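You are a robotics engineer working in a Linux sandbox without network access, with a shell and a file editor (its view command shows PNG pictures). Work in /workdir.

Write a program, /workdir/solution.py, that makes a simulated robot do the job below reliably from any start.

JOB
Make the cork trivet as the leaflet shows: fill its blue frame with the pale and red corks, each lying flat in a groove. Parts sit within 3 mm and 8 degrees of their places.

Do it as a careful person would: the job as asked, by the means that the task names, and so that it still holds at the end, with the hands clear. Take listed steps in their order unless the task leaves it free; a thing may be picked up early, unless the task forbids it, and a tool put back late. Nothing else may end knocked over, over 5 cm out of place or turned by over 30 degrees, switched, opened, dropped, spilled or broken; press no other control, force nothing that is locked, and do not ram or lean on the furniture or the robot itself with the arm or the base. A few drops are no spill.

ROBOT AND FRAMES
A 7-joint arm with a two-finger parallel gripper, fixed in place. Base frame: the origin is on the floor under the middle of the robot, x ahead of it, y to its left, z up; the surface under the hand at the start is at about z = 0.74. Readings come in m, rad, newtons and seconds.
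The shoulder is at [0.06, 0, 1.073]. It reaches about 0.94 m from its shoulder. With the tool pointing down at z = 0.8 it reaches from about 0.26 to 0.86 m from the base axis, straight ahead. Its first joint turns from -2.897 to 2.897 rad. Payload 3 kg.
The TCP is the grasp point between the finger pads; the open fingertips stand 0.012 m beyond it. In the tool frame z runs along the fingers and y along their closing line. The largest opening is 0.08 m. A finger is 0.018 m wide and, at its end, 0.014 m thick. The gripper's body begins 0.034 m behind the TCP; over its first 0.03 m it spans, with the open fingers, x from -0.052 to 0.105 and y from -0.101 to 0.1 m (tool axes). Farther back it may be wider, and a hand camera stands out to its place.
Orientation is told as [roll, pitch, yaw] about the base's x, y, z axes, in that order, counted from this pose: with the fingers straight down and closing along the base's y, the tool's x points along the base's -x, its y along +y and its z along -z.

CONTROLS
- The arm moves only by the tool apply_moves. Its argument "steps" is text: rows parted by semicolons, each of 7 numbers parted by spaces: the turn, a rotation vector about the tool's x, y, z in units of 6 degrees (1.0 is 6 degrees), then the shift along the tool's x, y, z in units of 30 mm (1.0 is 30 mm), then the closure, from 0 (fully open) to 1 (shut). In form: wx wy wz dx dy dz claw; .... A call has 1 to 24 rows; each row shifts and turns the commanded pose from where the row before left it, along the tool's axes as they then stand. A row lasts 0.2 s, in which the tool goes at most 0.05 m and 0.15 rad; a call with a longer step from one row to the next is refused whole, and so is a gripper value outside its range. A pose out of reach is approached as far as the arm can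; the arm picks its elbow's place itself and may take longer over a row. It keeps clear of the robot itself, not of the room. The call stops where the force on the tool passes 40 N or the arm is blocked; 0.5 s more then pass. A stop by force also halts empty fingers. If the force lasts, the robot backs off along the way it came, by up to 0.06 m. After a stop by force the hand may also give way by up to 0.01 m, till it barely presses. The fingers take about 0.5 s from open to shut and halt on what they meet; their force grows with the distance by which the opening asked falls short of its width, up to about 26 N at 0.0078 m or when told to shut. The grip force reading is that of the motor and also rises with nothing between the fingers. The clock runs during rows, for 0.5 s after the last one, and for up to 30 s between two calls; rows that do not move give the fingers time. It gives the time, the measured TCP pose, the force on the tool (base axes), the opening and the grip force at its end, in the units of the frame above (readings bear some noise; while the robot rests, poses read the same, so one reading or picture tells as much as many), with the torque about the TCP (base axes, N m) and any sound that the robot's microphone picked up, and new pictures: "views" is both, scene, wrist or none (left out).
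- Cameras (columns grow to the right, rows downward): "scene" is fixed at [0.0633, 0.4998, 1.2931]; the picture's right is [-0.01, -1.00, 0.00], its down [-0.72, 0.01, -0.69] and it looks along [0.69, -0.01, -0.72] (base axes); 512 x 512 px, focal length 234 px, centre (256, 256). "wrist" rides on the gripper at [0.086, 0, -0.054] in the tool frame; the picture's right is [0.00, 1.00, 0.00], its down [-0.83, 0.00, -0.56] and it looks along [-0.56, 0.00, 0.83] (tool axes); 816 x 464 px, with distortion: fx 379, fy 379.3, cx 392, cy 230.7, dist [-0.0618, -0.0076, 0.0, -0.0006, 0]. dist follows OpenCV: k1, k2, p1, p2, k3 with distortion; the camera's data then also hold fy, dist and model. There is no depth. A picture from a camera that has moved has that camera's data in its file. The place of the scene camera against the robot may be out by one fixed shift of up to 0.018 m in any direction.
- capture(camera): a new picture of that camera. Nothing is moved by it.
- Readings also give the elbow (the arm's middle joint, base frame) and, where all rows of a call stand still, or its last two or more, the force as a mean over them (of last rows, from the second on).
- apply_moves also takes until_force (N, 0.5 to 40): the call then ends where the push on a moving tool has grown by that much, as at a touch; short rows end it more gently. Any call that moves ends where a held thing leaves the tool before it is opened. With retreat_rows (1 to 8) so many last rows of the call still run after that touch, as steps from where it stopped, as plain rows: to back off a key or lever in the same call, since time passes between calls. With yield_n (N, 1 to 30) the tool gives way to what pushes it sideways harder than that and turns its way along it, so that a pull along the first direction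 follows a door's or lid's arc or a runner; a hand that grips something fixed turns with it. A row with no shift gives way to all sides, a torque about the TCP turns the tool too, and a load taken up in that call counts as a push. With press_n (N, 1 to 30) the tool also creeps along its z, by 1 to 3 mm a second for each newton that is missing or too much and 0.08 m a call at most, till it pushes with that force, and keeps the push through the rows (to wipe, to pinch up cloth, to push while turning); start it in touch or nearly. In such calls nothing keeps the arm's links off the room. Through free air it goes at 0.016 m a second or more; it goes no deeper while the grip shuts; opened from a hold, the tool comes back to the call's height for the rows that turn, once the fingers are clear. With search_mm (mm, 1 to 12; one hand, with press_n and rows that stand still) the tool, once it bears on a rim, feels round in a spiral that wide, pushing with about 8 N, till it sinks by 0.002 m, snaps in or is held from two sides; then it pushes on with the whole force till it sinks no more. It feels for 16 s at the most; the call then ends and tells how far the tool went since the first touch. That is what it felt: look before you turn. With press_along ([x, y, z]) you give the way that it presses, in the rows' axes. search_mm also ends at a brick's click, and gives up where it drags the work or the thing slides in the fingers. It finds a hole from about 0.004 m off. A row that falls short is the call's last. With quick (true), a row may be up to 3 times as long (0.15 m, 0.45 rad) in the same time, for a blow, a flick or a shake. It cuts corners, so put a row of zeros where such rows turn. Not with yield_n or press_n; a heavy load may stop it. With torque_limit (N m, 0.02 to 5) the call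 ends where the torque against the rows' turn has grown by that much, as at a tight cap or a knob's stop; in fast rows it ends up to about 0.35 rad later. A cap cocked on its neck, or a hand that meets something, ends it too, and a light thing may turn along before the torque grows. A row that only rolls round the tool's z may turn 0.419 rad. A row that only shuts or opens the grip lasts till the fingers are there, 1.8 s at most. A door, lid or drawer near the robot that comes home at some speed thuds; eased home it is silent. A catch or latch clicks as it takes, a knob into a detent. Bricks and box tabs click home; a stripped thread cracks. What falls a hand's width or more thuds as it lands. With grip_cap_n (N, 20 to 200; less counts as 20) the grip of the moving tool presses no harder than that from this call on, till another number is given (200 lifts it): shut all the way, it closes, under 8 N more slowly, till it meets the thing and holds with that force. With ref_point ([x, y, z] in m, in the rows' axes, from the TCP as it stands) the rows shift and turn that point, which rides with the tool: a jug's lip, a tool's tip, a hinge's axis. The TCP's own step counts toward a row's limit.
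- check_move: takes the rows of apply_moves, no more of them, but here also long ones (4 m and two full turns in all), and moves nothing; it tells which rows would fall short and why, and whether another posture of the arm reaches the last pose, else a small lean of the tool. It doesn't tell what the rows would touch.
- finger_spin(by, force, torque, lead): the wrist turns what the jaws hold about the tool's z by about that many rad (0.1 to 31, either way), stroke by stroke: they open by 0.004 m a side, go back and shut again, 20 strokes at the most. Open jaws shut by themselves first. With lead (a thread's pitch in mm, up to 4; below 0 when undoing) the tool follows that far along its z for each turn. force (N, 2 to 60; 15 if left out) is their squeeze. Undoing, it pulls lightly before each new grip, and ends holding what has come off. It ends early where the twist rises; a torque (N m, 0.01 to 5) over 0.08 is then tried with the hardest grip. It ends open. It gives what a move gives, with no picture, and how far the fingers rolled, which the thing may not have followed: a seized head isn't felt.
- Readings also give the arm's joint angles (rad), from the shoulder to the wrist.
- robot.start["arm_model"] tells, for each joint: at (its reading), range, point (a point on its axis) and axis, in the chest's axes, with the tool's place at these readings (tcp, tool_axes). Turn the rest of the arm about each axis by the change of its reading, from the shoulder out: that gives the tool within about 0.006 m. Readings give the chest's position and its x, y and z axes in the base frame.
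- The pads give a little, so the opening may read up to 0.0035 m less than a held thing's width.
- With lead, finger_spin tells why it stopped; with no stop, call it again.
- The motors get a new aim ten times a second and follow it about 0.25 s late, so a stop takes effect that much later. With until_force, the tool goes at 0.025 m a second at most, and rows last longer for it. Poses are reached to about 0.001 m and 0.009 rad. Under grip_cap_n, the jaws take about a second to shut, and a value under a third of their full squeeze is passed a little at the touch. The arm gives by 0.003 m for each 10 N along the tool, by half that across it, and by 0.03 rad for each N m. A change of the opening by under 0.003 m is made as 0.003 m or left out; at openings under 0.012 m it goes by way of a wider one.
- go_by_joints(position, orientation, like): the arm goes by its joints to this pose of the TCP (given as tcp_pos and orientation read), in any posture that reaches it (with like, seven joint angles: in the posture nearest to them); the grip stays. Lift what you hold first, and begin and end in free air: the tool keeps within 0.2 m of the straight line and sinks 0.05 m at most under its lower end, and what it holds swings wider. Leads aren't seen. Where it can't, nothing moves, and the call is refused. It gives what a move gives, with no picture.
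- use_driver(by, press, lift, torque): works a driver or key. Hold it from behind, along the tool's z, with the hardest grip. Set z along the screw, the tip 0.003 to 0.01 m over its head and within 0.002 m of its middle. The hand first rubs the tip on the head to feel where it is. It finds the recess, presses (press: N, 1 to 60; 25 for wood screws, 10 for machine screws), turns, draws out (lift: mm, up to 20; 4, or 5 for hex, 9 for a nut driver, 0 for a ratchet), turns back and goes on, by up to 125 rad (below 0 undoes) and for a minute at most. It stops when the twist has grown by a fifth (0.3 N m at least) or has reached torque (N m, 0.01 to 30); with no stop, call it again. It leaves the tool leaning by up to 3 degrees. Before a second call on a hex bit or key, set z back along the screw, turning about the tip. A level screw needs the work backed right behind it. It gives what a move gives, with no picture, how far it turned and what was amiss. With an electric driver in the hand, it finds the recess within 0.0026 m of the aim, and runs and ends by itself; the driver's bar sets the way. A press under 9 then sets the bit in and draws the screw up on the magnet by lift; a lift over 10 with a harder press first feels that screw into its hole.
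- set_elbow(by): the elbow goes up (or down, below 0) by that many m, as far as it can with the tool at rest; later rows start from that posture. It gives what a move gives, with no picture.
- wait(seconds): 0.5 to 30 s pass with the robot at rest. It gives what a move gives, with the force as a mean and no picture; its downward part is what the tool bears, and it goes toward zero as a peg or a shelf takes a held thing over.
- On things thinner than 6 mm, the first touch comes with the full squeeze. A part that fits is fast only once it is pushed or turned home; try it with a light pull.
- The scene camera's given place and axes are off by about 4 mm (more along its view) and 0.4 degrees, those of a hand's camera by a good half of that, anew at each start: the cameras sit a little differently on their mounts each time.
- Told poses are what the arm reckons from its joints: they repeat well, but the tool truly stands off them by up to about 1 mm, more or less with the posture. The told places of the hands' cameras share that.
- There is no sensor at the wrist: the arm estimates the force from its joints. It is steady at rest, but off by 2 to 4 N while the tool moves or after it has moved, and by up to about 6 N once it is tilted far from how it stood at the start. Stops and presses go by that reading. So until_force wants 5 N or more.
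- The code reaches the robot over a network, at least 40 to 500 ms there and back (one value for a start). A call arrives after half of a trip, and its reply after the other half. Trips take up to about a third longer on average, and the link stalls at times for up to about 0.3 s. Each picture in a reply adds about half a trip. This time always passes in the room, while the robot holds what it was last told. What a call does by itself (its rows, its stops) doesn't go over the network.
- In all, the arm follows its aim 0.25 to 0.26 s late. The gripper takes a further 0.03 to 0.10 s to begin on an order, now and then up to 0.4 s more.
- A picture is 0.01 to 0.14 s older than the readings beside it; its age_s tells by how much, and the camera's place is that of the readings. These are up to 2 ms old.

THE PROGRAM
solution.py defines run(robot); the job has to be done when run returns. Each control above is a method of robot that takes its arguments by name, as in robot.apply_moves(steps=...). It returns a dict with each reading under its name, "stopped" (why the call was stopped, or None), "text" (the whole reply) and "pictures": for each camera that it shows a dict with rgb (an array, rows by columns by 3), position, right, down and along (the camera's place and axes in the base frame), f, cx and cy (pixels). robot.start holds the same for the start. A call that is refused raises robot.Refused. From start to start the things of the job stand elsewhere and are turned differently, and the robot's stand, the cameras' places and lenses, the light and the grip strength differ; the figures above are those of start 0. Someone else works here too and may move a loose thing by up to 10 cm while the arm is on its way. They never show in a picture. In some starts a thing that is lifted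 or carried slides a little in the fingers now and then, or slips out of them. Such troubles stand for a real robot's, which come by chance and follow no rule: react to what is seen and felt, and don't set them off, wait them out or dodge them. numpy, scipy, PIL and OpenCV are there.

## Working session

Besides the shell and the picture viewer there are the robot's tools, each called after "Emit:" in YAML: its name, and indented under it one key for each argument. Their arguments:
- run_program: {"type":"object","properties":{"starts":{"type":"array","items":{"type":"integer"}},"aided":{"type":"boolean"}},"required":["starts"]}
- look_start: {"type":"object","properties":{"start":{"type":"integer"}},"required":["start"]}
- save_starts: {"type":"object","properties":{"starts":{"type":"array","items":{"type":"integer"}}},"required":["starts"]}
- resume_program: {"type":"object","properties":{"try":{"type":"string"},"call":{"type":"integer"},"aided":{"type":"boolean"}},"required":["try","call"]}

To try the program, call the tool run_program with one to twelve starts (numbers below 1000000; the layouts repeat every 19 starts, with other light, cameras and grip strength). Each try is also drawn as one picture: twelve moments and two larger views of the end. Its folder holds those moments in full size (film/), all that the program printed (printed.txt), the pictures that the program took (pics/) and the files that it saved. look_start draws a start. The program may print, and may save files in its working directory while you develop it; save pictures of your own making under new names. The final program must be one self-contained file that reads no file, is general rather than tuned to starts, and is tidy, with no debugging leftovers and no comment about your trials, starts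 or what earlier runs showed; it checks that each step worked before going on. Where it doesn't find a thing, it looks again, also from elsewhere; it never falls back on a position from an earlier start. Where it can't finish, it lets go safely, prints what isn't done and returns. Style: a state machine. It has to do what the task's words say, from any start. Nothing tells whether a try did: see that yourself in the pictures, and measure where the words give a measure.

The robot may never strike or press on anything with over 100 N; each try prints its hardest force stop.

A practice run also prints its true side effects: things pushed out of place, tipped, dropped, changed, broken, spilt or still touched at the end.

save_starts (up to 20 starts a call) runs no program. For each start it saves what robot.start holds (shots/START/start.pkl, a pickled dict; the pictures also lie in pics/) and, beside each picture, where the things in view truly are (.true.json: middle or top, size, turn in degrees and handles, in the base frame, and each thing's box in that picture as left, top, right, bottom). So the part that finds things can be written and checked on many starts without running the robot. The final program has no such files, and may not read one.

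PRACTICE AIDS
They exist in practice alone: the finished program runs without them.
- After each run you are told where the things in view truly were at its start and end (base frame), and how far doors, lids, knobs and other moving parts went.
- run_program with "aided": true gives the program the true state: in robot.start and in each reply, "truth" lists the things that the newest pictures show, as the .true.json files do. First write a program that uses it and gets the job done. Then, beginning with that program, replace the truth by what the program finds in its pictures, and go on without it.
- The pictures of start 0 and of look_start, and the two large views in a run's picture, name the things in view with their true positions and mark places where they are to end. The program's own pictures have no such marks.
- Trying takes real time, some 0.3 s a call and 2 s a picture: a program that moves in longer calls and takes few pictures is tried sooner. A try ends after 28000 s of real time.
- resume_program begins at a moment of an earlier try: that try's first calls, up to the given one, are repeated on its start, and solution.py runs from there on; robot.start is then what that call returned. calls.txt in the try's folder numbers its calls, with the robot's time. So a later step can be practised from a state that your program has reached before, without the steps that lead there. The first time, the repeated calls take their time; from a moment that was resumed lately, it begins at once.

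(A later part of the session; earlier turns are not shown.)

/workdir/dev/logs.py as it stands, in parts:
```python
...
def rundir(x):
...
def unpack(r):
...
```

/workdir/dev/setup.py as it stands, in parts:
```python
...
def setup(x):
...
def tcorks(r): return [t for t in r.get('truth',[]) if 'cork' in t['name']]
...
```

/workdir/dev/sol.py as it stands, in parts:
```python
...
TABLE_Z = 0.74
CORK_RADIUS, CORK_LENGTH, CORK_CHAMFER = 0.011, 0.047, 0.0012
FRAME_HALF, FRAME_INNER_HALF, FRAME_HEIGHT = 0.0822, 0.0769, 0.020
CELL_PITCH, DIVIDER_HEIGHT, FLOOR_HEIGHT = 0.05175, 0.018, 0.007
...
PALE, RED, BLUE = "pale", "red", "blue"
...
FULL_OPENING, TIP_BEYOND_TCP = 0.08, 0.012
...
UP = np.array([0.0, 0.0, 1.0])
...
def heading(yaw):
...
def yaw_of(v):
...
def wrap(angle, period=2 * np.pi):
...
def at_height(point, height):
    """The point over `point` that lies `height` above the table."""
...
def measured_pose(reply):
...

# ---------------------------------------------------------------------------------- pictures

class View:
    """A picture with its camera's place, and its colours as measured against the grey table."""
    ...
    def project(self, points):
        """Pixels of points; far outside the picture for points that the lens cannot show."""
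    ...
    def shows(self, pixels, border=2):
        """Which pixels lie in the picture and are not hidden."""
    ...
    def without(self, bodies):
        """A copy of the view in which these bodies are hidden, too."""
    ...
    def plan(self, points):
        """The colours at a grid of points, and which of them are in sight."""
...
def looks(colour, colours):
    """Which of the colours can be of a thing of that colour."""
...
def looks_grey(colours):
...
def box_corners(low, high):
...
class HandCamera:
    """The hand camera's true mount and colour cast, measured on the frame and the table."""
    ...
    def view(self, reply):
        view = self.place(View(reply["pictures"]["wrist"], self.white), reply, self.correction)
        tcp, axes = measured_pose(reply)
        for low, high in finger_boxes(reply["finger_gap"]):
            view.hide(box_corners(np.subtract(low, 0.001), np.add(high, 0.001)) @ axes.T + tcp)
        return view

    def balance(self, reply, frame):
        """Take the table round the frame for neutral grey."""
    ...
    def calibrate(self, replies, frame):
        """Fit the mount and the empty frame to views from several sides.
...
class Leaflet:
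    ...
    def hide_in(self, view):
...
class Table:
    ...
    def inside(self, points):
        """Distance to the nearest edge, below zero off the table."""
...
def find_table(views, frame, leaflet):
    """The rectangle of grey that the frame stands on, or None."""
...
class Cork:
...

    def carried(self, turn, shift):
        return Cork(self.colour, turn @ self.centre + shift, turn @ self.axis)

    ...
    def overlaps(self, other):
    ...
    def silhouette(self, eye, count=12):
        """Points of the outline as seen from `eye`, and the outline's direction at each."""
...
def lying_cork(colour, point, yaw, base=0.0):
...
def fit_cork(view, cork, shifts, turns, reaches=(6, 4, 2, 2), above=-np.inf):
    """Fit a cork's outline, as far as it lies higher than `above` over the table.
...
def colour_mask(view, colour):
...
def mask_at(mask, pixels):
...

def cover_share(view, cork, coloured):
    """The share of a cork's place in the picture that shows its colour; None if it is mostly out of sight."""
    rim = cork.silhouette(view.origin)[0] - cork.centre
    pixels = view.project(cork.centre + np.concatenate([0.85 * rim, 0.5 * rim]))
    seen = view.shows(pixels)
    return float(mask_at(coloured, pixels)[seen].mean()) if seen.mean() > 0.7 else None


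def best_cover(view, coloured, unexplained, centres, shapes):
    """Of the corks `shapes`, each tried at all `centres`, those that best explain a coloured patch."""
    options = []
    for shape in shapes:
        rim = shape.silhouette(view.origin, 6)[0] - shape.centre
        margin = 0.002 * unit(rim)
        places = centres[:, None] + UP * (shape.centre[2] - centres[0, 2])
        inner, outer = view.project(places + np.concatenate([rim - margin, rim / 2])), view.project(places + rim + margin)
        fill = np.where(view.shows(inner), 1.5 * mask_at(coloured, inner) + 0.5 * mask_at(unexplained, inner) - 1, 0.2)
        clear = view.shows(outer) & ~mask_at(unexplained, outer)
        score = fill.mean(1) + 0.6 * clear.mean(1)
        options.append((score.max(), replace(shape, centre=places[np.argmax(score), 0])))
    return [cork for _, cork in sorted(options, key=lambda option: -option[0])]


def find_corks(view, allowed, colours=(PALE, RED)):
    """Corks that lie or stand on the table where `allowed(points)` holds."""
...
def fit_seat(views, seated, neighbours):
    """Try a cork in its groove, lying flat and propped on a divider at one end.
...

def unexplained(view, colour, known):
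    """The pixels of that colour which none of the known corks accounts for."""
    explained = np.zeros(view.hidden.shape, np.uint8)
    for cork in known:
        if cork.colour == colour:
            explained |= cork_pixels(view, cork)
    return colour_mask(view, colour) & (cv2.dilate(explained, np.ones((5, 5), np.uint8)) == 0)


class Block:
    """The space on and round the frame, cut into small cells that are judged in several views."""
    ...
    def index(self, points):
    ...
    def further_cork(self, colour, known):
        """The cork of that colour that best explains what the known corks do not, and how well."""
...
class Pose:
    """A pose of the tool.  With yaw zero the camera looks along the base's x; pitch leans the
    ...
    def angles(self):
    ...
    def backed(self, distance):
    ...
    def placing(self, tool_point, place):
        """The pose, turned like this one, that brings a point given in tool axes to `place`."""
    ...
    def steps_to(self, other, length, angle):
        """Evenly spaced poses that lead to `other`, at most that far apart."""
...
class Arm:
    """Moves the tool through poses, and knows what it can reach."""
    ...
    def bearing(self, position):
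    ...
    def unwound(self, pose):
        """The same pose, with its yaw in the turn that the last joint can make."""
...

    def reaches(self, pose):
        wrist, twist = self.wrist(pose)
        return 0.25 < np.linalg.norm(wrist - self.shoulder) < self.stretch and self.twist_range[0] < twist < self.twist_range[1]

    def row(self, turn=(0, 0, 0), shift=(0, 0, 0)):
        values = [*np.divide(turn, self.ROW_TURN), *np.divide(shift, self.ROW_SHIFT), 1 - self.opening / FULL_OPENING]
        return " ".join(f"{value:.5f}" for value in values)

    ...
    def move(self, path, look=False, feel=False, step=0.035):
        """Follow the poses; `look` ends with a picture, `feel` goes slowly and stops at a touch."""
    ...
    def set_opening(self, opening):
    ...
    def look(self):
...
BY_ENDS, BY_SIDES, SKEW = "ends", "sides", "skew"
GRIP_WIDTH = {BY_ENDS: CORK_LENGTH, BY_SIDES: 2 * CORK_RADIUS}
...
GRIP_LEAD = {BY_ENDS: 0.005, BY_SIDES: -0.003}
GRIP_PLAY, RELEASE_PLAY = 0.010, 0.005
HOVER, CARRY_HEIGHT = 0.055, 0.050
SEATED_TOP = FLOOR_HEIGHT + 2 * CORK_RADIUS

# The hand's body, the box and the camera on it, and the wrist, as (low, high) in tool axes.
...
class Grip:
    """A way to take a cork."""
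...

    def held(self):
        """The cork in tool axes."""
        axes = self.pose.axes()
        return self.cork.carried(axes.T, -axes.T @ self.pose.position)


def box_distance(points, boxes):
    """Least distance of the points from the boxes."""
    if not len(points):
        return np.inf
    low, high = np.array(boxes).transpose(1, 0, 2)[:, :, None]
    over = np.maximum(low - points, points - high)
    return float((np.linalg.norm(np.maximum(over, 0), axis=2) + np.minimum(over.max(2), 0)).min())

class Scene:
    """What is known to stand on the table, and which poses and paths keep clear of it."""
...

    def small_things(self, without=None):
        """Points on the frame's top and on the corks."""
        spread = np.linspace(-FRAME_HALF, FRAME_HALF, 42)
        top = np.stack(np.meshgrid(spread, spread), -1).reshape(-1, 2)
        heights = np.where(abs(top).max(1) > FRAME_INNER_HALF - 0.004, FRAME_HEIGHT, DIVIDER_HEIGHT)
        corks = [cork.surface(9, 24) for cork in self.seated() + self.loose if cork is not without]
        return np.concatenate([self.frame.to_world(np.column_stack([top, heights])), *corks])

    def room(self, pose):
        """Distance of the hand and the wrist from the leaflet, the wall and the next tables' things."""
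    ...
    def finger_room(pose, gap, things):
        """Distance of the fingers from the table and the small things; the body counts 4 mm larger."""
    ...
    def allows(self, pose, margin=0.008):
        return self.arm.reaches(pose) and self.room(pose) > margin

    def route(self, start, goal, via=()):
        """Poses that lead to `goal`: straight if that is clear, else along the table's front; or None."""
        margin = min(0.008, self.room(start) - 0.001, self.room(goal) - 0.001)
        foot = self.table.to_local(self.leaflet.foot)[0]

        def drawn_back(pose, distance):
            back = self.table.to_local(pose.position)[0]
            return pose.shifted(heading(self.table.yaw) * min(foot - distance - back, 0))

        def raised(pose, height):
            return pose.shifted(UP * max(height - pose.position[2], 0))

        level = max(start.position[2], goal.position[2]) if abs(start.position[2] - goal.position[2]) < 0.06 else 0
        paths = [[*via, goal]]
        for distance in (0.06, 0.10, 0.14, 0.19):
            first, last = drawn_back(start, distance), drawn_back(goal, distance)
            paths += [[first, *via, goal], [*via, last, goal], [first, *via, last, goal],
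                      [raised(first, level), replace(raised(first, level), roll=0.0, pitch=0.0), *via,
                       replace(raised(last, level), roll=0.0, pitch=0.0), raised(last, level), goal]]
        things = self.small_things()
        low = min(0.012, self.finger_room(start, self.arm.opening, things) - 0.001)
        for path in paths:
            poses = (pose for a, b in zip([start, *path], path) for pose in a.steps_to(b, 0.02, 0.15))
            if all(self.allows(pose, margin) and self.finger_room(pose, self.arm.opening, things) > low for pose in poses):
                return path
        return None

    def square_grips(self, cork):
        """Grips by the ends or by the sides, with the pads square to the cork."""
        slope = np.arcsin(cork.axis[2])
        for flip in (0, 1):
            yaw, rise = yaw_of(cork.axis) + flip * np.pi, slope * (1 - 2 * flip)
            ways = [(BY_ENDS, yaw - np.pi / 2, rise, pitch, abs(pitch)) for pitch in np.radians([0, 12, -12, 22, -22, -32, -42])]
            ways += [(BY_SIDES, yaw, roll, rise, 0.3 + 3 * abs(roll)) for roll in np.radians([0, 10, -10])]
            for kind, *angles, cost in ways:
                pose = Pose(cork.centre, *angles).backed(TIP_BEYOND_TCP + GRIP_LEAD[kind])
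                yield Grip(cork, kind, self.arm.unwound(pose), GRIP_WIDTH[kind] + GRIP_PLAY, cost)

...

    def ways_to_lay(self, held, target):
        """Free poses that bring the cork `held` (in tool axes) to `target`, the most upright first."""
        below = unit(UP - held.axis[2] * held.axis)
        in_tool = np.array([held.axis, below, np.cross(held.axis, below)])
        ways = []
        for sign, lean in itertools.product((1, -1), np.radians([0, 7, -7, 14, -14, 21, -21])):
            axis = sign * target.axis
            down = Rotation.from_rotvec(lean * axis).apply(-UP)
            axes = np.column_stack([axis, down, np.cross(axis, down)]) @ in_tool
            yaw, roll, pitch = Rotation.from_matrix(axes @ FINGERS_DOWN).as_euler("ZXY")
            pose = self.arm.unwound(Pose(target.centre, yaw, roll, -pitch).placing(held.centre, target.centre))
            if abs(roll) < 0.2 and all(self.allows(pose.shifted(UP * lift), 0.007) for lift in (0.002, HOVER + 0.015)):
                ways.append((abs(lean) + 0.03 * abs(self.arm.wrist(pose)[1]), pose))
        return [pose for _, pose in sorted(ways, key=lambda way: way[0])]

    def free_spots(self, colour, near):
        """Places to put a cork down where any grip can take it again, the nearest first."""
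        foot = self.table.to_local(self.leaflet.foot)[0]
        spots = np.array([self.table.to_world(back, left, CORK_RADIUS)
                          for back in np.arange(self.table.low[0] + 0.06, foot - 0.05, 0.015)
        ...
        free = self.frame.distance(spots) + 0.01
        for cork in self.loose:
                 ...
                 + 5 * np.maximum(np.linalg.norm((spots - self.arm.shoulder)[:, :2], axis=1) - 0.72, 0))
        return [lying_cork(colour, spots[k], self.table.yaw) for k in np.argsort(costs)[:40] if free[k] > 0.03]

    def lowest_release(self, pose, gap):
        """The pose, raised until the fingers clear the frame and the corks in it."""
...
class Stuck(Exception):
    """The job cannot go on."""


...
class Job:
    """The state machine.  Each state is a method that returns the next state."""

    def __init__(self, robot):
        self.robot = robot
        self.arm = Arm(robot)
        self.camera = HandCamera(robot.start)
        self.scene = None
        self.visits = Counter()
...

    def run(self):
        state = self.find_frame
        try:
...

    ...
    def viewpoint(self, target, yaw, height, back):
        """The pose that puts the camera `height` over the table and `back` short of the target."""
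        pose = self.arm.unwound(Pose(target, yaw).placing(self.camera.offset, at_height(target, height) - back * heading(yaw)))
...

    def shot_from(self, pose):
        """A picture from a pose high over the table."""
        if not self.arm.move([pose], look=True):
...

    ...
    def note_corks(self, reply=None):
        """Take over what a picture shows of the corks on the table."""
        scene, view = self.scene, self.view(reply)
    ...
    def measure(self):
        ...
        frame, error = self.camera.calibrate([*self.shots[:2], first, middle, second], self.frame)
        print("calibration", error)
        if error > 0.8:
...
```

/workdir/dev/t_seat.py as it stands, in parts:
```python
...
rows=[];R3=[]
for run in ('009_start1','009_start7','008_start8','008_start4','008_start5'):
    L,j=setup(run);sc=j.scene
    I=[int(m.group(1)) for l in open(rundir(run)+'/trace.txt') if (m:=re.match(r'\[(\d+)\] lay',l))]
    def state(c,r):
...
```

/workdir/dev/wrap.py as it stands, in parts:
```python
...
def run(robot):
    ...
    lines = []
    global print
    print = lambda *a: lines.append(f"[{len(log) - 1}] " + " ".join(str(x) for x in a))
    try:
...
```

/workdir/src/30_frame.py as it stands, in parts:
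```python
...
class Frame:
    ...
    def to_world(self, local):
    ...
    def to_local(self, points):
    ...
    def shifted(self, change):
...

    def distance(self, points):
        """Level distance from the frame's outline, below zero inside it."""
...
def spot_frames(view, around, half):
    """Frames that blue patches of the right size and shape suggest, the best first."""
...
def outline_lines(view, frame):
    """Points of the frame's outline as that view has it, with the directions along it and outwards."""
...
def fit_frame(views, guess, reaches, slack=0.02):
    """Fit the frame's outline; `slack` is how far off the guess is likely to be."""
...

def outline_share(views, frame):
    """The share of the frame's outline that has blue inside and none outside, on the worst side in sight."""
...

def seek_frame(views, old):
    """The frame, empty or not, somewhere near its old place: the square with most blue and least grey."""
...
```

View /workdir/my/a.png

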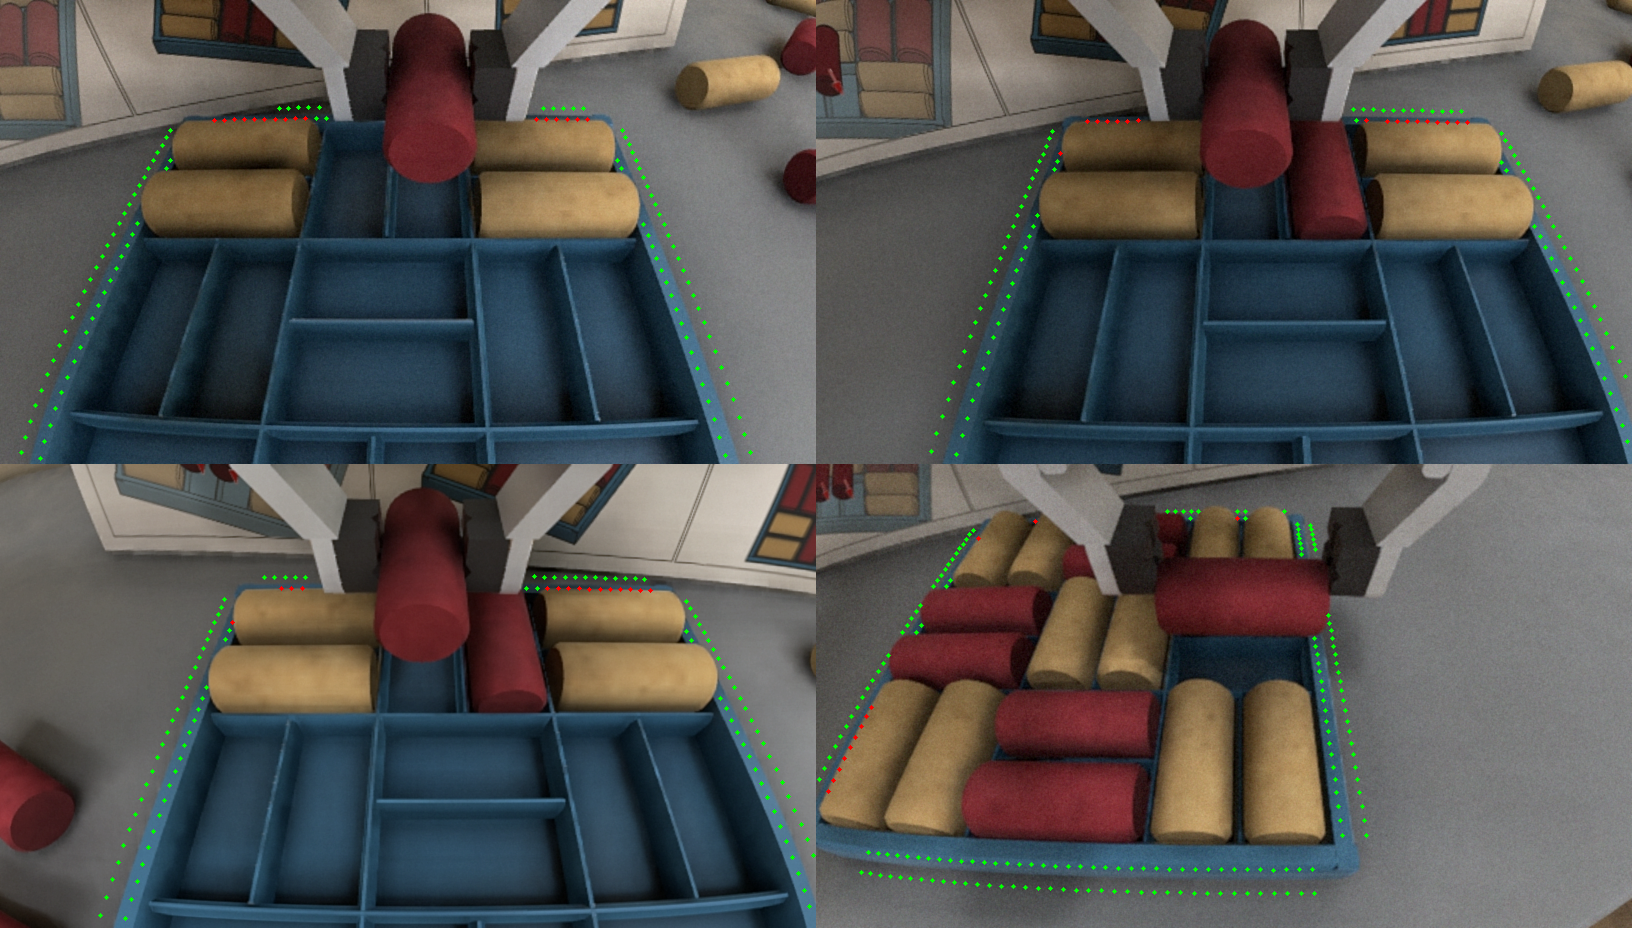

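```bash
cd /workdir && cp -r src /workdir/dev/src_old && python3 - <<'EOF'
import re
def sub(path, old, new):
    s=open(path).read()
    assert s.count(old)==1,(path,old[:60],s.count(old))
    open(path,'w').write(s.replace(old,new))
def between(path,a,b,new):
    s=open(path).read();i=s.index(a);k=s.index(b,i) if b else len(s)
    open(path,'w').write(s[:i]+new+s[k:])

between('src/30_frame.py','def outline_share','def seek_frame','''def has_moved(view, frame):
    """Whether a side of the frame's outline has bare table inside it or blue outside it."""
    local, _, across = outline_lines(view, frame)
    colours, in_sight = view.plan(frame.to_world(np.array([local - 0.0027 * across, local + 0.004 * across])))
    inner, outer = cv2.blur(colours, (3, 1))
    wrong = (looks_grey(inner) & in_sight[0]) | (looks(BLUE, outer) & in_sight[1])
    wrong, sought = wrong.reshape(4, -1).sum(1), in_sight.any(0).reshape(4, -1).sum(1)
    return bool(np.any((wrong >= 6) & (wrong > 0.3 * sought)))


''')
sub('src/30_frame.py','''    def distance(self, points):''','''    def offset(self, other):
        """How far the other frame's corners stand from this one's at most."""
        return np.linalg.norm(other.centre - self.centre) + abs(other.yaw - self.yaw) * FRAME_HALF * np.sqrt(2)

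    def distance(self, points):''')

between('src/50_corks.py','def cover_share','def best_cover','''def cover_share(view, cork, coloured, least_seen=0.7):
    """The share of a cork's place in the picture that shows its colour; None if too little is in sight."""
    rim = cork.silhouette(view.origin)[0] - cork.centre
    pixels = view.project(cork.centre + np.concatenate([0.85 * rim, 0.5 * rim]))
    seen = view.shows(pixels)
    return float(mask_at(coloured, pixels)[seen].mean()) if seen.mean() > least_seen else None


def refit_cork(view, cork, shifts, turns):
    """Fit a cork that may have slid in those ways, from several first guesses; None if it is not there."""
    coloured, options = colour_mask(view, cork.colour), []
    guesses = [cork] + [replace(cork, centre=cork.centre + way * shift) for shift in shifts for way in (-2, 2)]
    guesses += [replace(cork, axis=Rotation.from_rotvec(way * turn).apply(cork.axis)) for turn in turns for way in (-2.5, 2.5)]
    for guess in guesses:
        fitted, agrees, _ = fit_cork(view, guess, shifts, turns, (10, 6, 3, 2))
        if (cover_share(view, fitted, coloured, 0.2) or 0.0) > 0.8:
            options.append((agrees + 0.12 * (guess is cork), fitted))
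    return max(options, key=lambda option: option[0])[1] if options else None


''')
sub('src/50_corks.py','''    def carried(self, turn, shift):''','''    def raised(self):
        """Whether it does anything else than lie on the table."""
        return self.height() > CORK_RADIUS + 0.0035

    def carried(self, turn, shift):''')

p='src/70_plan.py'
sub(p,'''    def held(self):
        """The cork in tool axes."""
        axes = self.pose.axes()
        return self.cork.carried(axes.T, -axes.T @ self.pose.position)
''','''    def held(self):
        """The cork in tool axes."""
        axes = self.pose.axes()
        return self.cork.carried(axes.T, -axes.T @ self.pose.position)

    def following(self, cork):
        """The same grip on the cork as it is now seen to lie."""
        turn = wrap(yaw_of(cork.axis) - yaw_of(self.cork.axis), np.pi) if cork.slope() < 1.0 else 0.0
        return replace(self, cork=cork, pose=replace(self.pose, yaw=self.pose.yaw + turn).placing(self.held().centre, cork.centre))

    def resembles(self, other):
        return np.linalg.norm(self.cork.centre - other.cork.centre) < 0.02 and abs(self.pose.angles() - other.pose.angles()).max() < 0.15
''')
sub(p,'''    def small_things(self, without=None):
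        """Points on the frame's top and on the corks."""''','''    def astray(self):
        """The loose corks that lie in the frame, on it or against it."""
        return [cork for cork in self.loose if cork.raised() and self.frame.distance(cork.centre) < CORK_LENGTH / 2]

    def small_things(self, without=()):
        """Points on the frame's top and on the corks."""''')
sub(p,'if cork is not without]','if cork not in without]')
between(p,'    def route(','    def square_grips','''    def paths(self, start, goal, via):
        """Ways to `goal`: straight, then along the table's front, then higher up with the hand upright."""
        def drawn_back(pose, distance):
            beyond = self.table.to_local(pose.position)[0] - self.table.to_local(self.leaflet.foot)[0] + distance
            return pose.shifted(-max(beyond, 0) * heading(self.table.yaw))

        ends = [(drawn_back(start, distance), drawn_back(goal, distance)) for distance in (0.06, 0.10, 0.14, 0.19)]
        yield [*via, goal]
        for first, last in ends:
            yield from ([first, *via, goal], [*via, last, goal], [first, *via, last, goal])
        for lift, (first, last) in itertools.product((0.0, 0.03, 0.10, 0.25), ends):
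            level = max(start.position[2], goal.position[2]) + lift
            up, out, back, over = (pose.shifted(UP * (level - pose.position[2])) for pose in (start, first, last, goal))
            yield [up, out, Pose(out.position, out.yaw), Pose(back.position, back.yaw), back, over, goal]

    def route(self, start, goal, via=()):
        """The first clear way to `goal`, or None."""
        things, gap = self.small_things(), self.arm.gap()
        margin = min(0.009, self.room(start), self.room(goal)) - 0.001
        play = min(0.011, self.finger_room(start, gap, things), self.finger_room(goal, gap, things)) - 0.001
        slack = min(0.001, self.arm.spare_reach(start), self.arm.spare_reach(goal)) - 0.001
        for path in self.paths(start, goal, via):
            poses = (pose for a, b in zip([start, *path], path) for pose in a.steps_to(b, 0.02, 0.15))
            if all(self.arm.spare_reach(pose) > slack and self.room(pose) > margin and self.finger_room(pose, gap, things) > play
                   for pose in poses):
                return path
        return None

    def leeway(self, grip, things):
        """By how much a grip and the way to it are within reach and clear of all else."""
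        poses = [grip.pose.backed(distance) for distance in (0, 0.012, HOVER)]
        leeway = min(self.arm.spare_reach(pose) for pose in poses)
        if leeway > -0.01:
            leeway = min(leeway, *(self.finger_room(pose, grip.opening, things) - 0.0015 for pose in poses))
        if leeway > -0.01:
            leeway = min(leeway, *(self.room(pose) - 0.007 for pose in poses))
        return leeway

''')
between(p,'    def square_grips','    def ways_to_lay','''    def square_grips(self, cork, without=()):
        """The free grips by the ends or by the sides, with the pads square to the cork."""
        things, slope = self.small_things([cork, *without]), np.arcsin(cork.axis[2])
        for flip in (0, 1) if cork.slope() < 0.8 else ():
            yaw, rise = yaw_of(cork.axis) + flip * np.pi, slope * (1 - 2 * flip)
            ways = [(BY_ENDS, yaw - np.pi / 2, rise, pitch, abs(pitch)) for pitch in np.radians([0, 12, -12, 22, -22, -32, -42])]
            ways += [(BY_SIDES, yaw, roll, rise, 0.3 + 3 * abs(roll)) for roll in np.radians([0, 10, -10])]
            for kind, *angles, cost in ways:
                pose = self.arm.unwound(Pose(cork.centre, *angles).backed(TIP_BEYOND_TCP + GRIP_LEAD[kind]))
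                grip = Grip(cork, kind, pose, GRIP_WIDTH[kind] + GRIP_PLAY, cost + 0.1 * abs(self.arm.wrist(pose)[1]))
                leeway = self.leeway(grip, things)
                if leeway > 0.0005:
                    yield replace(grip, cost=grip.cost + 80 * max(0.0045 - leeway, 0) + 30 * max(0.02 - self.room(pose), 0))

    def skew_grip(self, cork, values):
        """A deep grip with the hand turned and set off by these values, if its pads take the cork's full width."""
        yaw, roll, pitch, *offset = values
        pose = self.arm.unwound(Pose(cork.centre, yaw, roll, pitch))
        pose = pose.placing([*offset, TIP_BEYOND_TCP / 2], cork.centre)
        if self.arm.spare_reach(pose) < -0.03:
            return None
        x, y, z = ((cork.surface(25, 36) - pose.position) @ pose.axes()).T
        opening = 2 * abs(y[abs(x) < 0.012]).max() + 0.8 * GRIP_PLAY
        rise = max(0.004 - self.finger_room(pose, opening, np.zeros((0, 3))), 0) / -pose.axes()[2, 2]
        between = abs(x) < 0.009
        covered = between & (z + rise < TIP_BEYOND_TCP - 0.001)
        if opening > FULL_OPENING or covered.sum() < 10 or np.ptp(y[covered]) < np.ptp(y[between]) - 0.001:
            return None
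        skew = abs(wrap(yaw - yaw_of(cork.axis), np.pi / 2))
        return Grip(cork, SKEW, pose.backed(rise), opening, skew + abs(roll) + 0.3 * abs(pitch) + 50 * np.abs(offset).sum())

    def skew_grips(self, cork, dice):
        """Free grips for a cork that no square grip gets at, found by refining random ones."""
        things = self.small_things([cork])
        things = things[np.linalg.norm(things - cork.centre, axis=1) < 0.16]
        low, high = np.array([-np.pi, -0.35, -0.8, -0.012, -0.008]), np.array([np.pi, 0.35, 0.52, 0.012, 0.008])

        def judged(trials):
            grips = [(values, self.skew_grip(cork, values)) for values in np.clip(trials, low, high)]
            return [(min(self.leeway(grip, things), 0.002) - 0.001 * grip.cost, values, grip) for values, grip in grips if grip]

        def best(options, count):
            return sorted(options, key=lambda option: -option[0])[:count]

        found = best(judged(dice.uniform(low, high, (2500, 5))), 8)
        for spread in np.geomspace(1.0, 0.15, 8):
            found = [best([option, *judged(option[1] + spread * dice.normal(size=(25, 5)) * [0.12, 0.07, 0.07, 0.004, 0.004])], 1)[0]
                     for option in found]
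        return [grip for _, _, grip in found if self.leeway(grip, things) > 0]

    def shoves(self, cork):
        """Free strokes (start, end) of the shut fingertips that shift a cork a little, the most promising first."""
        things, surface = self.small_things([cork]), cork.surface(25, 36)
        near = np.concatenate([things, self.leaflet_points])
        downhill, strokes = yaw_of(cork.axis if cork.axis[2] < 0 else -cork.axis), []
        for quarter in range(4):
            way = heading(downhill + quarter * np.pi / 2)
            gain = np.linalg.norm(near - cork.centre - 0.02 * way, axis=1).min() + (quarter == 0 and cork.slope() > 0.08)
            for depth, turn in itertools.product((0.009, 0.006, 0.004), range(4)):
                tip_z = surface[:, 2].max() - depth
                ahead = ((surface[surface[:, 2] > tip_z] - cork.centre) @ way).min() - (0.0145 if turn % 2 else 0.009)
                touch = at_height(cork.centre + ahead * way, tip_z + TIP_BEYOND_TCP - TABLE_Z)
                start, end = (self.arm.unwound(Pose(touch + along * way, yaw_of(way) + turn * np.pi / 2)) for along in (-0.006, SHOVE))
                if all(self.allows(pose) and self.finger_room(pose, 0.0, things) > 0.0012 for pose in (start.backed(0.04), start, end)):
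                    strokes.append((gain, start, end))
                    break
        return [stroke[1:] for stroke in sorted(strokes, key=lambda stroke: -stroke[0])]

''')
sub(p,'HOVER, CARRY_HEIGHT = 0.055, 0.050\nSEATED_TOP = FLOOR_HEIGHT + 2 * CORK_RADIUS\n','HOVER, CARRY_HEIGHT, SHOVE = 0.055, 0.050, 0.008\n')
sub(p,'return self.arm.reaches(pose) and self.room(pose) > margin','return self.arm.spare_reach(pose) > 0 and self.room(pose) > margin')
between('src/60_arm.py','    def reaches(','    def row(','''    def spare_reach(self, pose):
        """How far a pose lies within the arm's reach; the last joint's range counts 0.1 m a radian."""
        wrist, twist = self.wrist(pose)
        span = np.linalg.norm(wrist - self.shoulder)
        return min(span - 0.25, self.stretch - span, 0.1 * (twist - self.twist_range[0]), 0.1 * (self.twist_range[1] - twist))

''')
sub('src/55_block.py','''def unexplained(''','''def shows_empty(views, seated):
    """Whether most of the top of a cork lying there would be where a view shows blue."""
    top = seated.centre + 0.8 * CORK_RADIUS * UP + np.linspace(-0.4, 0.4, 9)[None, :, None] * CORK_LENGTH * seated.axis
    return any((looks(BLUE, colours) & in_sight).mean() > 0.6 for colours, in_sight in (view.plan(top) for view in views))


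def unexplained(''')
EOF
cat > src/80_job.py <<'EOF'
# ------------------------------------------------------------------------------------ the job

class Stuck(Exception):
    """The job cannot go on."""


class Interrupted(Exception):
    """A move was stopped or found no way, or a cork left the fingers."""


class Job:
    """The state machine.  Each state is a method that returns the next state.

    find_frame -> find_leaflet -> measure -> choose
    choose -> approach -> grasp -> carry -> aim -> lay -> check -> choose
    choose -> search | shove | inspect -> choose, and at last choose -> finish
    grasp | carry | aim | lay -> put_aside -> choose;  any interrupted state -> recover
    """
    MAX_VISITS = 25

    def __init__(self, robot):
        self.robot = robot
        self.arm = Arm(robot)
        self.camera = HandCamera(robot.start)
        self.dice = np.random.default_rng(0)
        self.shots, self.frame, self.leaflet, self.scene = [], None, None, None
        self.visits = Counter()  # of each state, since the last cork was seated
        self.most_filled = 0
        self.failed_grips, self.given_up = [], []
        self.groove = self.grip = self.held = self.lay_pose = self.stroke = None
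        self.to_groove = False  # the cork being fetched goes straight into the groove
        self.in_doubt = False  # the frame needs a look before the work goes on
        self.inspected = False  # nothing was laid since the frame's last inspection

    def run(self):
        state = self.find_frame
        try:
            while state is not None:
                self.visits[state.__name__] += 1
                DEBUG("state", state.__name__)
                if self.visits[state.__name__] > self.MAX_VISITS:
                    raise Stuck(f"no progress in the state {state.__name__}")
                try:
                    state = state()
                except Interrupted as trouble:
                    DEBUG("INTERRUPTED", trouble)
                    state = self.recover
        except (Stuck, self.robot.Refused) as trouble:
            print(f"Giving up: {trouble}.")
            self.let_go()
        self.report()

    # Moving

    def go(self, path, **options):
        if not self.arm.move(path, **options):
            raise Interrupted(self.arm.reply["stopped"])

    def travel(self, goal, via=(), look=True):
        path = self.scene.route(self.arm.pose(), goal, via)
        if path is None:
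            raise Interrupted("no clear way")
        self.go(path, look=look, step=0.02 if self.holding() else 0.04)

    def holding(self):
        return self.arm.opening == 0 and self.arm.gap() > 0.012

    def let_go(self):
        """Set a held cork down where the hand is, and draw the hand back."""
        arm = self.arm
        if self.holding():
            pose = arm.pose()
            arm.move([replace(pose, position=at_height(pose.position, TIP_BEYOND_TCP + 0.008))], feel=True)
            arm.set_opening(arm.gap() + GRIP_PLAY)
        if arm.pose().position[2] < TABLE_Z + 0.1:
            arm.move([arm.pose().backed(HOVER)])

    def report(self):
        if self.scene is None:
            print("Not done: the frame and the leaflet were not found, and no cork is laid.")
            return
        missing = [f"a {groove.colour} cork of step {groove.step}" for groove in self.scene.grooves if not groove.filled]
        print("Not done: " + ", ".join(missing) + "." if missing else "All corks lie in their grooves.")

    # Looking

    def viewpoint(self, target, yaw, height, back):
        """The pose that puts the camera `height` over the table and `back` short of the target."""
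        pose = self.arm.unwound(Pose(target, yaw).placing(self.camera.offset, at_height(target, height) - back * heading(yaw)))
        for _ in range(30):
            if np.linalg.norm(self.arm.wrist(pose)[0] - self.arm.shoulder) < self.arm.stretch - 0.02:
                break
            pose = pose.shifted(-0.01 * heading(self.arm.bearing(pose.position)))
        return pose

    def shot_from(self, pose):
        """A picture from a pose high over the table."""
        if not self.arm.move([pose], look=True):
            self.arm.look()
        return self.arm.reply

    def shots_from(self, poses):
        """Pictures from those of the poses to which there is a clear way."""
        self.arm.opening = FULL_OPENING
        for pose in poses:
            if self.scene.allows(pose) and self.scene.route(self.arm.pose(), pose):
                self.travel(pose)
                yield self.arm.reply

    def view(self, reply=None):
        view = self.camera.view(reply or self.arm.reply)
        self.scene.leaflet.hide_in(view)
        return view

    def note_corks(self, reply=None):
        """Take over what a picture shows of the corks on the table."""
        scene, astray = self.scene, self.scene.astray()
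        body = scene.frame.to_world(box_corners([-FRAME_HALF, -FRAME_HALF, 0], [FRAME_HALF, FRAME_HALF, FRAME_HEIGHT]))
        view = self.view(reply).without([body, *(cork.surface(2, 12) for cork in scene.seated() + astray)])
        masks = {colour: colour_mask(view, colour) for colour in (PALE, RED)}
        for cork in scene.loose[:]:
            share = cover_share(view, cork, masks[cork.colour])
            if share is not None and np.linalg.norm(cork.centre - view.origin) < 0.5:
                if share < 0.35:
                    scene.loose.remove(cork)
                elif share < 0.85:
                    cork.trust = 0.0
        for cork in find_corks(view, lambda points: (scene.table.inside(points) > 0) & (scene.frame.distance(points) > 0)):
            rivals = [other for other in scene.loose if cork.overlaps(other)]
            if all(cork.trust > 0.75 * other.trust and other not in astray for other in rivals):
                scene.loose = [other for other in scene.loose if other not in rivals] + [cork]

    def note_grooves(self, views):
        """Take over which grooves are filled, and which corks are propped up in theirs."""
        scene = self.scene
        for groove in scene.grooves:
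            seated = groove.cork(scene.frame)
            others = [other.cork(scene.frame) for other in scene.grooves if other.filled and other is not groove]
            flat, propped, cork = fit_seat(views, seated, others)
            DEBUG("groove", scene.grooves.index(groove), groove.filled, round(flat, 2), round(propped, 2), shows_empty(views, seated))
            if shows_empty(views, seated) and max(flat, propped) < 0.6:
                groove.filled = False
            elif max(flat, propped) >= 0.6:
                groove.filled = flat >= propped
                if not groove.filled:
                    scene.loose.append(cork)

    def note_strays(self, views):
        """Take over the corks on and next to the frame that lie in no groove of theirs."""
        scene, block = self.scene, Block(views, self.scene.frame)
        for colour in (PALE, RED):
            for _ in range(4):
                known = scene.seated() + scene.loose
                some_missing = sum(cork.colour == colour for cork in known) < sum(groove.colour == colour for groove in scene.grooves)
                cork, score = block.further_cork(colour, known)
                DEBUG("stray", colour, some_missing, round(score, 2), cork and (cork.centre.round(4), round(np.degrees(cork.slope()))))
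                if score < (0.08 if some_missing else 0.3) or cork.height() < 0.008:
                    break
                scene.loose.append(cork if cork.raised() else lying_cork(colour, cork.centre, yaw_of(cork.axis)))

    def frame_nearby(self, corks):
        """The frame as the last picture shows it behind these corks; None if it has been moved."""
        view = self.view().without(cork.surface(2, 24) for cork in corks + self.scene.seated())
        frame = fit_frame([view], self.scene.frame, (8, 4, 2), slack=0.002)
        DEBUG("frame", (1000 * (frame.centre - self.scene.frame.centre)).round(1), round(np.degrees(frame.yaw - self.scene.frame.yaw), 2), has_moved(view, frame))
        return None if has_moved(view, frame) or frame.offset(self.scene.frame) > 0.004 else frame

    # Choosing

    def best_grip(self, grips, target=None):
        """The cheapest of the grips; with a target, one that can lay its cork there."""
        def cost(grip):
            way = np.linalg.norm(grip.cork.centre - target.centre) if target else 0.0
            return grip.cost + way + sum(grip.resembles(failed) for failed in self.failed_grips)

        return next((grip for grip in sorted(grips, key=cost) if not target or self.scene.ways_to_lay(grip.held(), target)), None)

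    def clearing(self, corks):
        """The state that gets one of the corks to a better place, or a cork that is in its way; or None."""
        scene = self.scene
        blockers = (other for cork in corks for other in scene.loose
                    if other is not cork and np.linalg.norm(other.centre - cork.centre) < 0.13 and any(scene.square_grips(cork, [other])))
        self.to_groove = False
        self.grip = (self.best_grip(grip for cork in corks for grip in scene.square_grips(cork))
                     or self.best_grip(grip for cork in blockers for grip in scene.square_grips(cork))
                     or self.best_grip(grip for cork in corks for grip in scene.skew_grips(cork, self.dice)))
        return self.approach if self.grip else self.shoving(corks)

    def shoving(self, corks):
        """The state that shoves one of the corks, another way after each two tries; or None."""
        strokes = [stroke for cork in corks for stroke in self.scene.shoves(cork)]
        if not strokes or self.visits["shove"] >= 8:
            return None
        self.stroke = strokes[self.visits["shove"] // 2 % len(strokes)]
        return self.shove

    # States

    def find_frame(self):
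        """Look where the pictures suggest the frame, and failing that along an arc round the robot."""
        arm, tries = self.arm, self.visits["find_frame"] - 1
        start = arm.pose()
        arm.opening, self.camera.correction = FULL_OPENING, np.zeros(6)
        pictures = (self.robot.capture(camera="scene") if tries else self.robot.start)["pictures"].values()
        spots = sorted((spot for picture in pictures for spot in spot_frames(View(picture), start.position, 0.7)), key=lambda spot: spot[0])
        home = arm.bearing(measured_pose(self.robot.start)[0])
        places = [frame.centre for _, frame in spots[:3]] + [at_height(0.55 * heading(home + turn), 0) for turn in (0, 0.6, -0.6)]
        arm.move([Pose(at_height(start.position, 0.32), start.yaw)])
        for place in places[tries // 2:]:
            shot = self.shot_from(self.viewpoint(place, arm.bearing(place), 0.36, 0.17))
            spots = spot_frames(self.camera.view(shot), place, 0.3)
            if spots and np.linalg.norm(spots[0][1].centre - place) > 0.06:
                place = spots[0][1].centre
                shot = self.shot_from(self.viewpoint(place, arm.bearing(place), 0.36, 0.17))
                spots = spot_frames(self.camera.view(shot), place, 0.3)
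            DEBUG("spots", [round(spot[0], 3) for spot in spots])
            if spots and spots[0][0] < 0.09:
                self.camera.balance(shot, spots[0][1])
                self.shots, self.frame = [shot], fit_frame([self.camera.view(shot)], spots[0][1], (14, 5))
                return self.find_leaflet
        if tries >= 3:
            raise Stuck("the frame is not to be seen")
        return self.find_frame

    def find_leaflet(self):
        yaw = self.arm.bearing(self.frame.centre)
        for left, height in ((-0.08, 0.31), (0.08, 0.33), (0.0, 0.42), (-0.14, 0.38)):
            target = self.frame.centre + left * heading(yaw + np.pi / 2)
            self.shots.append(self.shot_from(self.viewpoint(target, yaw, height, 0.16)))
            self.leaflet = find_leaflet([self.camera.view(shot) for shot in self.shots], self.frame)
            if self.leaflet is not None:
                return self.measure
        return self.find_frame

    def measure(self):
        """Calibrate the hand camera on the empty frame, and map the table and the corks."""
        centre, yaw = self.frame.centre, self.leaflet.yaw
        aside = 0.27 * heading(yaw + np.pi / 2)
        right, first, middle, second, left = (self.shot_from(self.viewpoint(*place)) for place in (
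            (centre - aside, yaw, 0.35, 0.17), (centre, yaw - 1.2, 0.24, 0.11), (centre, yaw, 0.20, 0.11),
            (centre, yaw + 1.2, 0.24, 0.11), (centre + aside, yaw, 0.35, 0.17)))
        frame, error = self.camera.calibrate([*self.shots[:2], first, middle, second], self.frame)
        DEBUG("calibration", error)
        if error > 0.6 + 0.2 * self.visits["measure"]:
            return self.find_frame
        leaflet = find_leaflet([self.camera.view(shot) for shot in (*self.shots[:2], right, middle, left)], frame) or self.leaflet
        views = [self.camera.view(shot) for shot in (*self.shots[:2], right, first, middle, second, left)]
        for view in views:
            leaflet.hide_in(view)
        table = find_table(views, frame, leaflet)
        if table is None:
            return self.find_frame
        if heading(frame.yaw + np.pi / 2) @ heading(table.yaw) < 0:
            frame = frame.shifted([0, 0, np.pi])
        self.scene = Scene(self.arm, frame, leaflet, table)
        for shot in (self.shots[0], right, left):
            self.note_corks(shot)
        DEBUG("corks", Counter(cork.colour for cork in self.scene.loose))
        return self.choose

    def choose(self):
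        """Clear the frame of strays, else take a cork for the next groove."""
        scene = self.scene
        filled = len(scene.seated())
        if filled > self.most_filled:
            self.most_filled, self.visits = filled, Counter()
        self.groove = next((groove for groove in scene.grooves if not groove.filled and groove not in self.given_up), None)
        if self.in_doubt or (self.groove is None and not self.inspected):
            return self.inspect
        astray = scene.astray()
        if astray:
            propped = [cork for cork in astray if scene.is_propped(cork) and self.visits["shove"] < 2]
            state = self.shoving(propped) or self.clearing([max(astray, key=Cork.height)]) or self.clearing(astray)
            if state:
                return state
        if self.groove is None:
            return self.finish
        target = self.groove.cork(scene.frame)
        corks = [cork for cork in scene.loose if cork.colour == target.colour and cork not in astray]
        if not any(target.overlaps(cork) for cork in astray):
            self.grip, self.to_groove = self.best_grip((grip for cork in corks for grip in scene.square_grips(cork)), target), True
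            state = self.approach if self.grip else self.clearing(corks)
            if state:
                return state
            if self.visits["search"] < 3:
                return self.search
        self.given_up.append(self.groove)
        return self.choose

    def search(self):
        """Look over the table for corks, from more places each time."""
        scene, table, rounds = self.scene, self.scene.table, self.visits["search"]
        foot, middle = table.to_local(scene.leaflet.foot)
        places = [[(0.0, left, 0.0, 0.33) for left in (-0.27, 0.0, 0.27)],
                  [(foot, middle - 0.3, -0.3, 0.24), (-0.05, -0.4, 0.0, 0.24), (-0.05, -0.15, 0.0, 0.22),
                   (-0.05, 0.15, 0.0, 0.22), (-0.05, 0.4, 0.0, 0.24), (foot, middle + 0.3, 0.3, 0.24)],
                  [(foot, middle + 0.28, -0.7, 0.22), (0.02, 0.15, -1.2, 0.2), (0.02, 0.3, 1.2, 0.24),
                   (0.02, -0.15, 1.2, 0.2), (0.02, -0.3, -1.2, 0.24), (foot, middle - 0.28, 0.7, 0.22)]][rounds - 1]
        known = len(scene.loose)
        for shot in self.shots_from(self.viewpoint(table.to_world(back, left), table.yaw + turn, height, 0.16)
                                    for back, left, turn, height in places):
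            self.note_corks(shot)
            if len(scene.loose) > known:
                self.visits["search"] = 0
                return self.choose
        self.in_doubt = rounds < 3
        return self.choose

    def approach(self):
        """Hover over the cork, and see that it still lies there."""
        scene, planned = self.scene, self.grip
        self.failed_grips.append(planned)
        self.arm.opening = planned.opening
        self.travel(planned.pose.backed(HOVER))
        if planned.cork in scene.astray():
            cork = refit_cork(self.view(), planned.cork, 0.0015 * np.eye(3), [0.08 * UP, 0.05 * np.cross(UP, planned.cork.axis)])
            self.in_doubt = cork is None
            scene.loose[scene.loose.index(planned.cork)] = cork or planned.cork
        else:
            self.note_corks()
            cork = min((cork for cork in scene.loose if cork.colour == planned.cork.colour and cork.overlaps(planned.cork)),
                       key=lambda cork: np.linalg.norm(cork.centre - planned.cork.centre), default=None)
        if cork is None:
            DEBUG("GONE", planned.cork.centre.round(4))
            return self.choose
        self.grip = planned.following(cork)
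        moved = np.linalg.norm(cork.centre - planned.cork.centre) + 0.03 * abs(self.grip.pose.yaw - planned.pose.yaw)
        DEBUG("grip", planned.kind, cork.colour, cork.centre.round(4), np.degrees(self.grip.pose.angles()).round(), "moved", (1000 * (cork.centre - planned.cork.centre)).round(1), round(cork.trust, 1), round(1000 * scene.leeway(self.grip, scene.small_things([cork])), 1))
        if moved > 0.012 or scene.leeway(self.grip, scene.small_things([cork])) < -0.001 - 0.001 * (planned.kind == SKEW):
            self.failed_grips.pop()
            return self.choose
        return self.grasp

    def grasp(self):
        """Go down, shut the fingers, see from their gap that they hold the cork, and lift it."""
        grip, arm = self.grip, self.arm
        self.go([grip.pose.backed(HOVER - 0.015)])
        self.go([grip.pose], feel=True)
        arm.set_opening(0.0)
        DEBUG("gap", arm.gap())
        if not self.holding():
            raise Interrupted("the fingers missed the cork")
        self.in_doubt = grip.cork in self.scene.astray()
        self.scene.loose.remove(grip.cork)
        self.held = grip.held()
        self.to_groove &= abs(arm.gap() + 0.001 - GRIP_WIDTH.get(grip.kind, 0.0)) < 0.003
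        loosened = grip.pose.backed(0.012)
        height = self.held.carried(loosened.axes(), loosened.position).height()
        self.go([loosened, loosened.shifted(UP * max(CARRY_HEIGHT - height, 0.015))], step=0.015)
        self.failed_grips.pop()
        return self.carry if self.to_groove else self.put_aside

    def carry(self):
        """Bring the cork over its groove, turning it before it gets over the frame."""
        scene = self.scene
        target = self.groove.cork(scene.frame)
        ways = scene.ways_to_lay(self.held, target)
        if not ways:
            return self.put_aside
        self.lay_pose = ways[0]
        goal = self.lay_pose.shifted(UP * (CARRY_HEIGHT - target.height()))
        line = np.linspace(self.arm.pose().position, goal.position, 60)
        entry = line[max(np.argmax(scene.frame.distance(line) < 0.035) - 1, 0)]
        self.travel(goal, via=[replace(goal, position=entry)])
        return self.aim

    def aim(self):
        """See how the cork sits in the fingers and where the frame stands, and line the two up."""
        scene, (tcp, axes) = self.scene, measured_pose(self.arm.reply)
        if not self.holding():
            raise Interrupted("the cork is gone")
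        expected = self.held.carried(axes, tcp)
        cork = refit_cork(self.camera.view(self.arm.reply), expected, [0.003 * axes[:, 0], 0.003 * axes[:, 2]], [0.1 * axes[:, 1]])
        DEBUG("aim", cork and ((1000 * (cork.centre - expected.centre) @ axes).round(1), round(np.degrees(cork.slope()), 1)))
        frame = self.frame_nearby([cork or expected])
        if self.visits["aim"] > 3 and self.inspected:
            cork, frame = cork or expected, frame or scene.frame
        if frame is None:
            self.in_doubt = True
            scene.frame = seek_frame([self.view().without([(cork or expected).surface(2, 24)])], scene.frame)
        if cork is None or frame is None:
            return self.put_aside
        self.held = cork.carried(axes.T, -axes.T @ tcp)
        ways = scene.ways_to_lay(self.held, self.groove.cork(frame))
        ways = [pose for pose in ways if abs(pose.yaw - self.lay_pose.yaw) < 0.3]
        if not ways:
            return self.put_aside
        self.lay_pose = min(ways, key=lambda pose: abs(pose.angles() - self.lay_pose.angles()).sum())
        return self.lay

    def lay(self):
        """Lower the cork as far as the fingers may go and let go, unless it meets something on the way."""
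        arm, width, hover = self.arm, GRIP_WIDTH[self.grip.kind], self.arm.pose()
        release = self.scene.lowest_release(self.lay_pose, width)
        arm.move([release.shifted(UP * max(hover.position[2] - release.position[2] - 0.004, 0.003)), release], feel=True)
        short = measured_pose(arm.reply)[0][2] - release.position[2]
        DEBUG("lay", self.groove.step, arm.reply["stopped"], round(1000 * (release.position - self.lay_pose.position)[2], 1), (1000 * (measured_pose(arm.reply)[0] - release.position)).round(1))
        if not self.holding():
            raise Interrupted("the cork is gone")
        if short > 0.007:
            self.go([hover], look=True, step=0.015)
            self.in_doubt = self.visits["lay"] % 2 == 0
            return self.put_aside if self.in_doubt else self.aim
        self.inspected = False
        arm.set_opening(width + RELEASE_PLAY)
        self.go([release.shifted(UP * 0.04)], look=True)
        return self.check

    def check(self):
        """See that the cork lies flat in its groove; in doubt, have the frame inspected."""
        seated = self.groove.cork(self.scene.frame)
        frame = self.frame_nearby([seated])
        flat, propped, _ = fit_seat([self.view()], self.groove.cork(frame or self.scene.frame), self.scene.seated())
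        DEBUG("check", round(flat, 2), round(propped, 2))
        self.groove.filled = frame is not None and flat > max(0.6, propped + 0.15)
        self.in_doubt = not self.groove.filled
        return self.choose

    def put_aside(self):
        """Set the held cork down on a free spot of the table."""
        scene, arm = self.scene, self.arm
        now, opening = arm.pose(), min(arm.gap() + 0.012, FULL_OPENING)
        things = scene.small_things()
        height = self.held.carried(now.axes(), now.position).height()
        rest = CORK_RADIUS + 0.001 + CORK_LENGTH / 2 * abs((now.axes() @ self.held.axis)[2])
        for spot, turn in itertools.product(scene.free_spots(now.position), np.radians([0, 30, -30, 60, -60, 90, -90])):
            pose = arm.unwound(replace(now, yaw=now.yaw + turn).placing(self.held.centre, at_height(spot, rest)))
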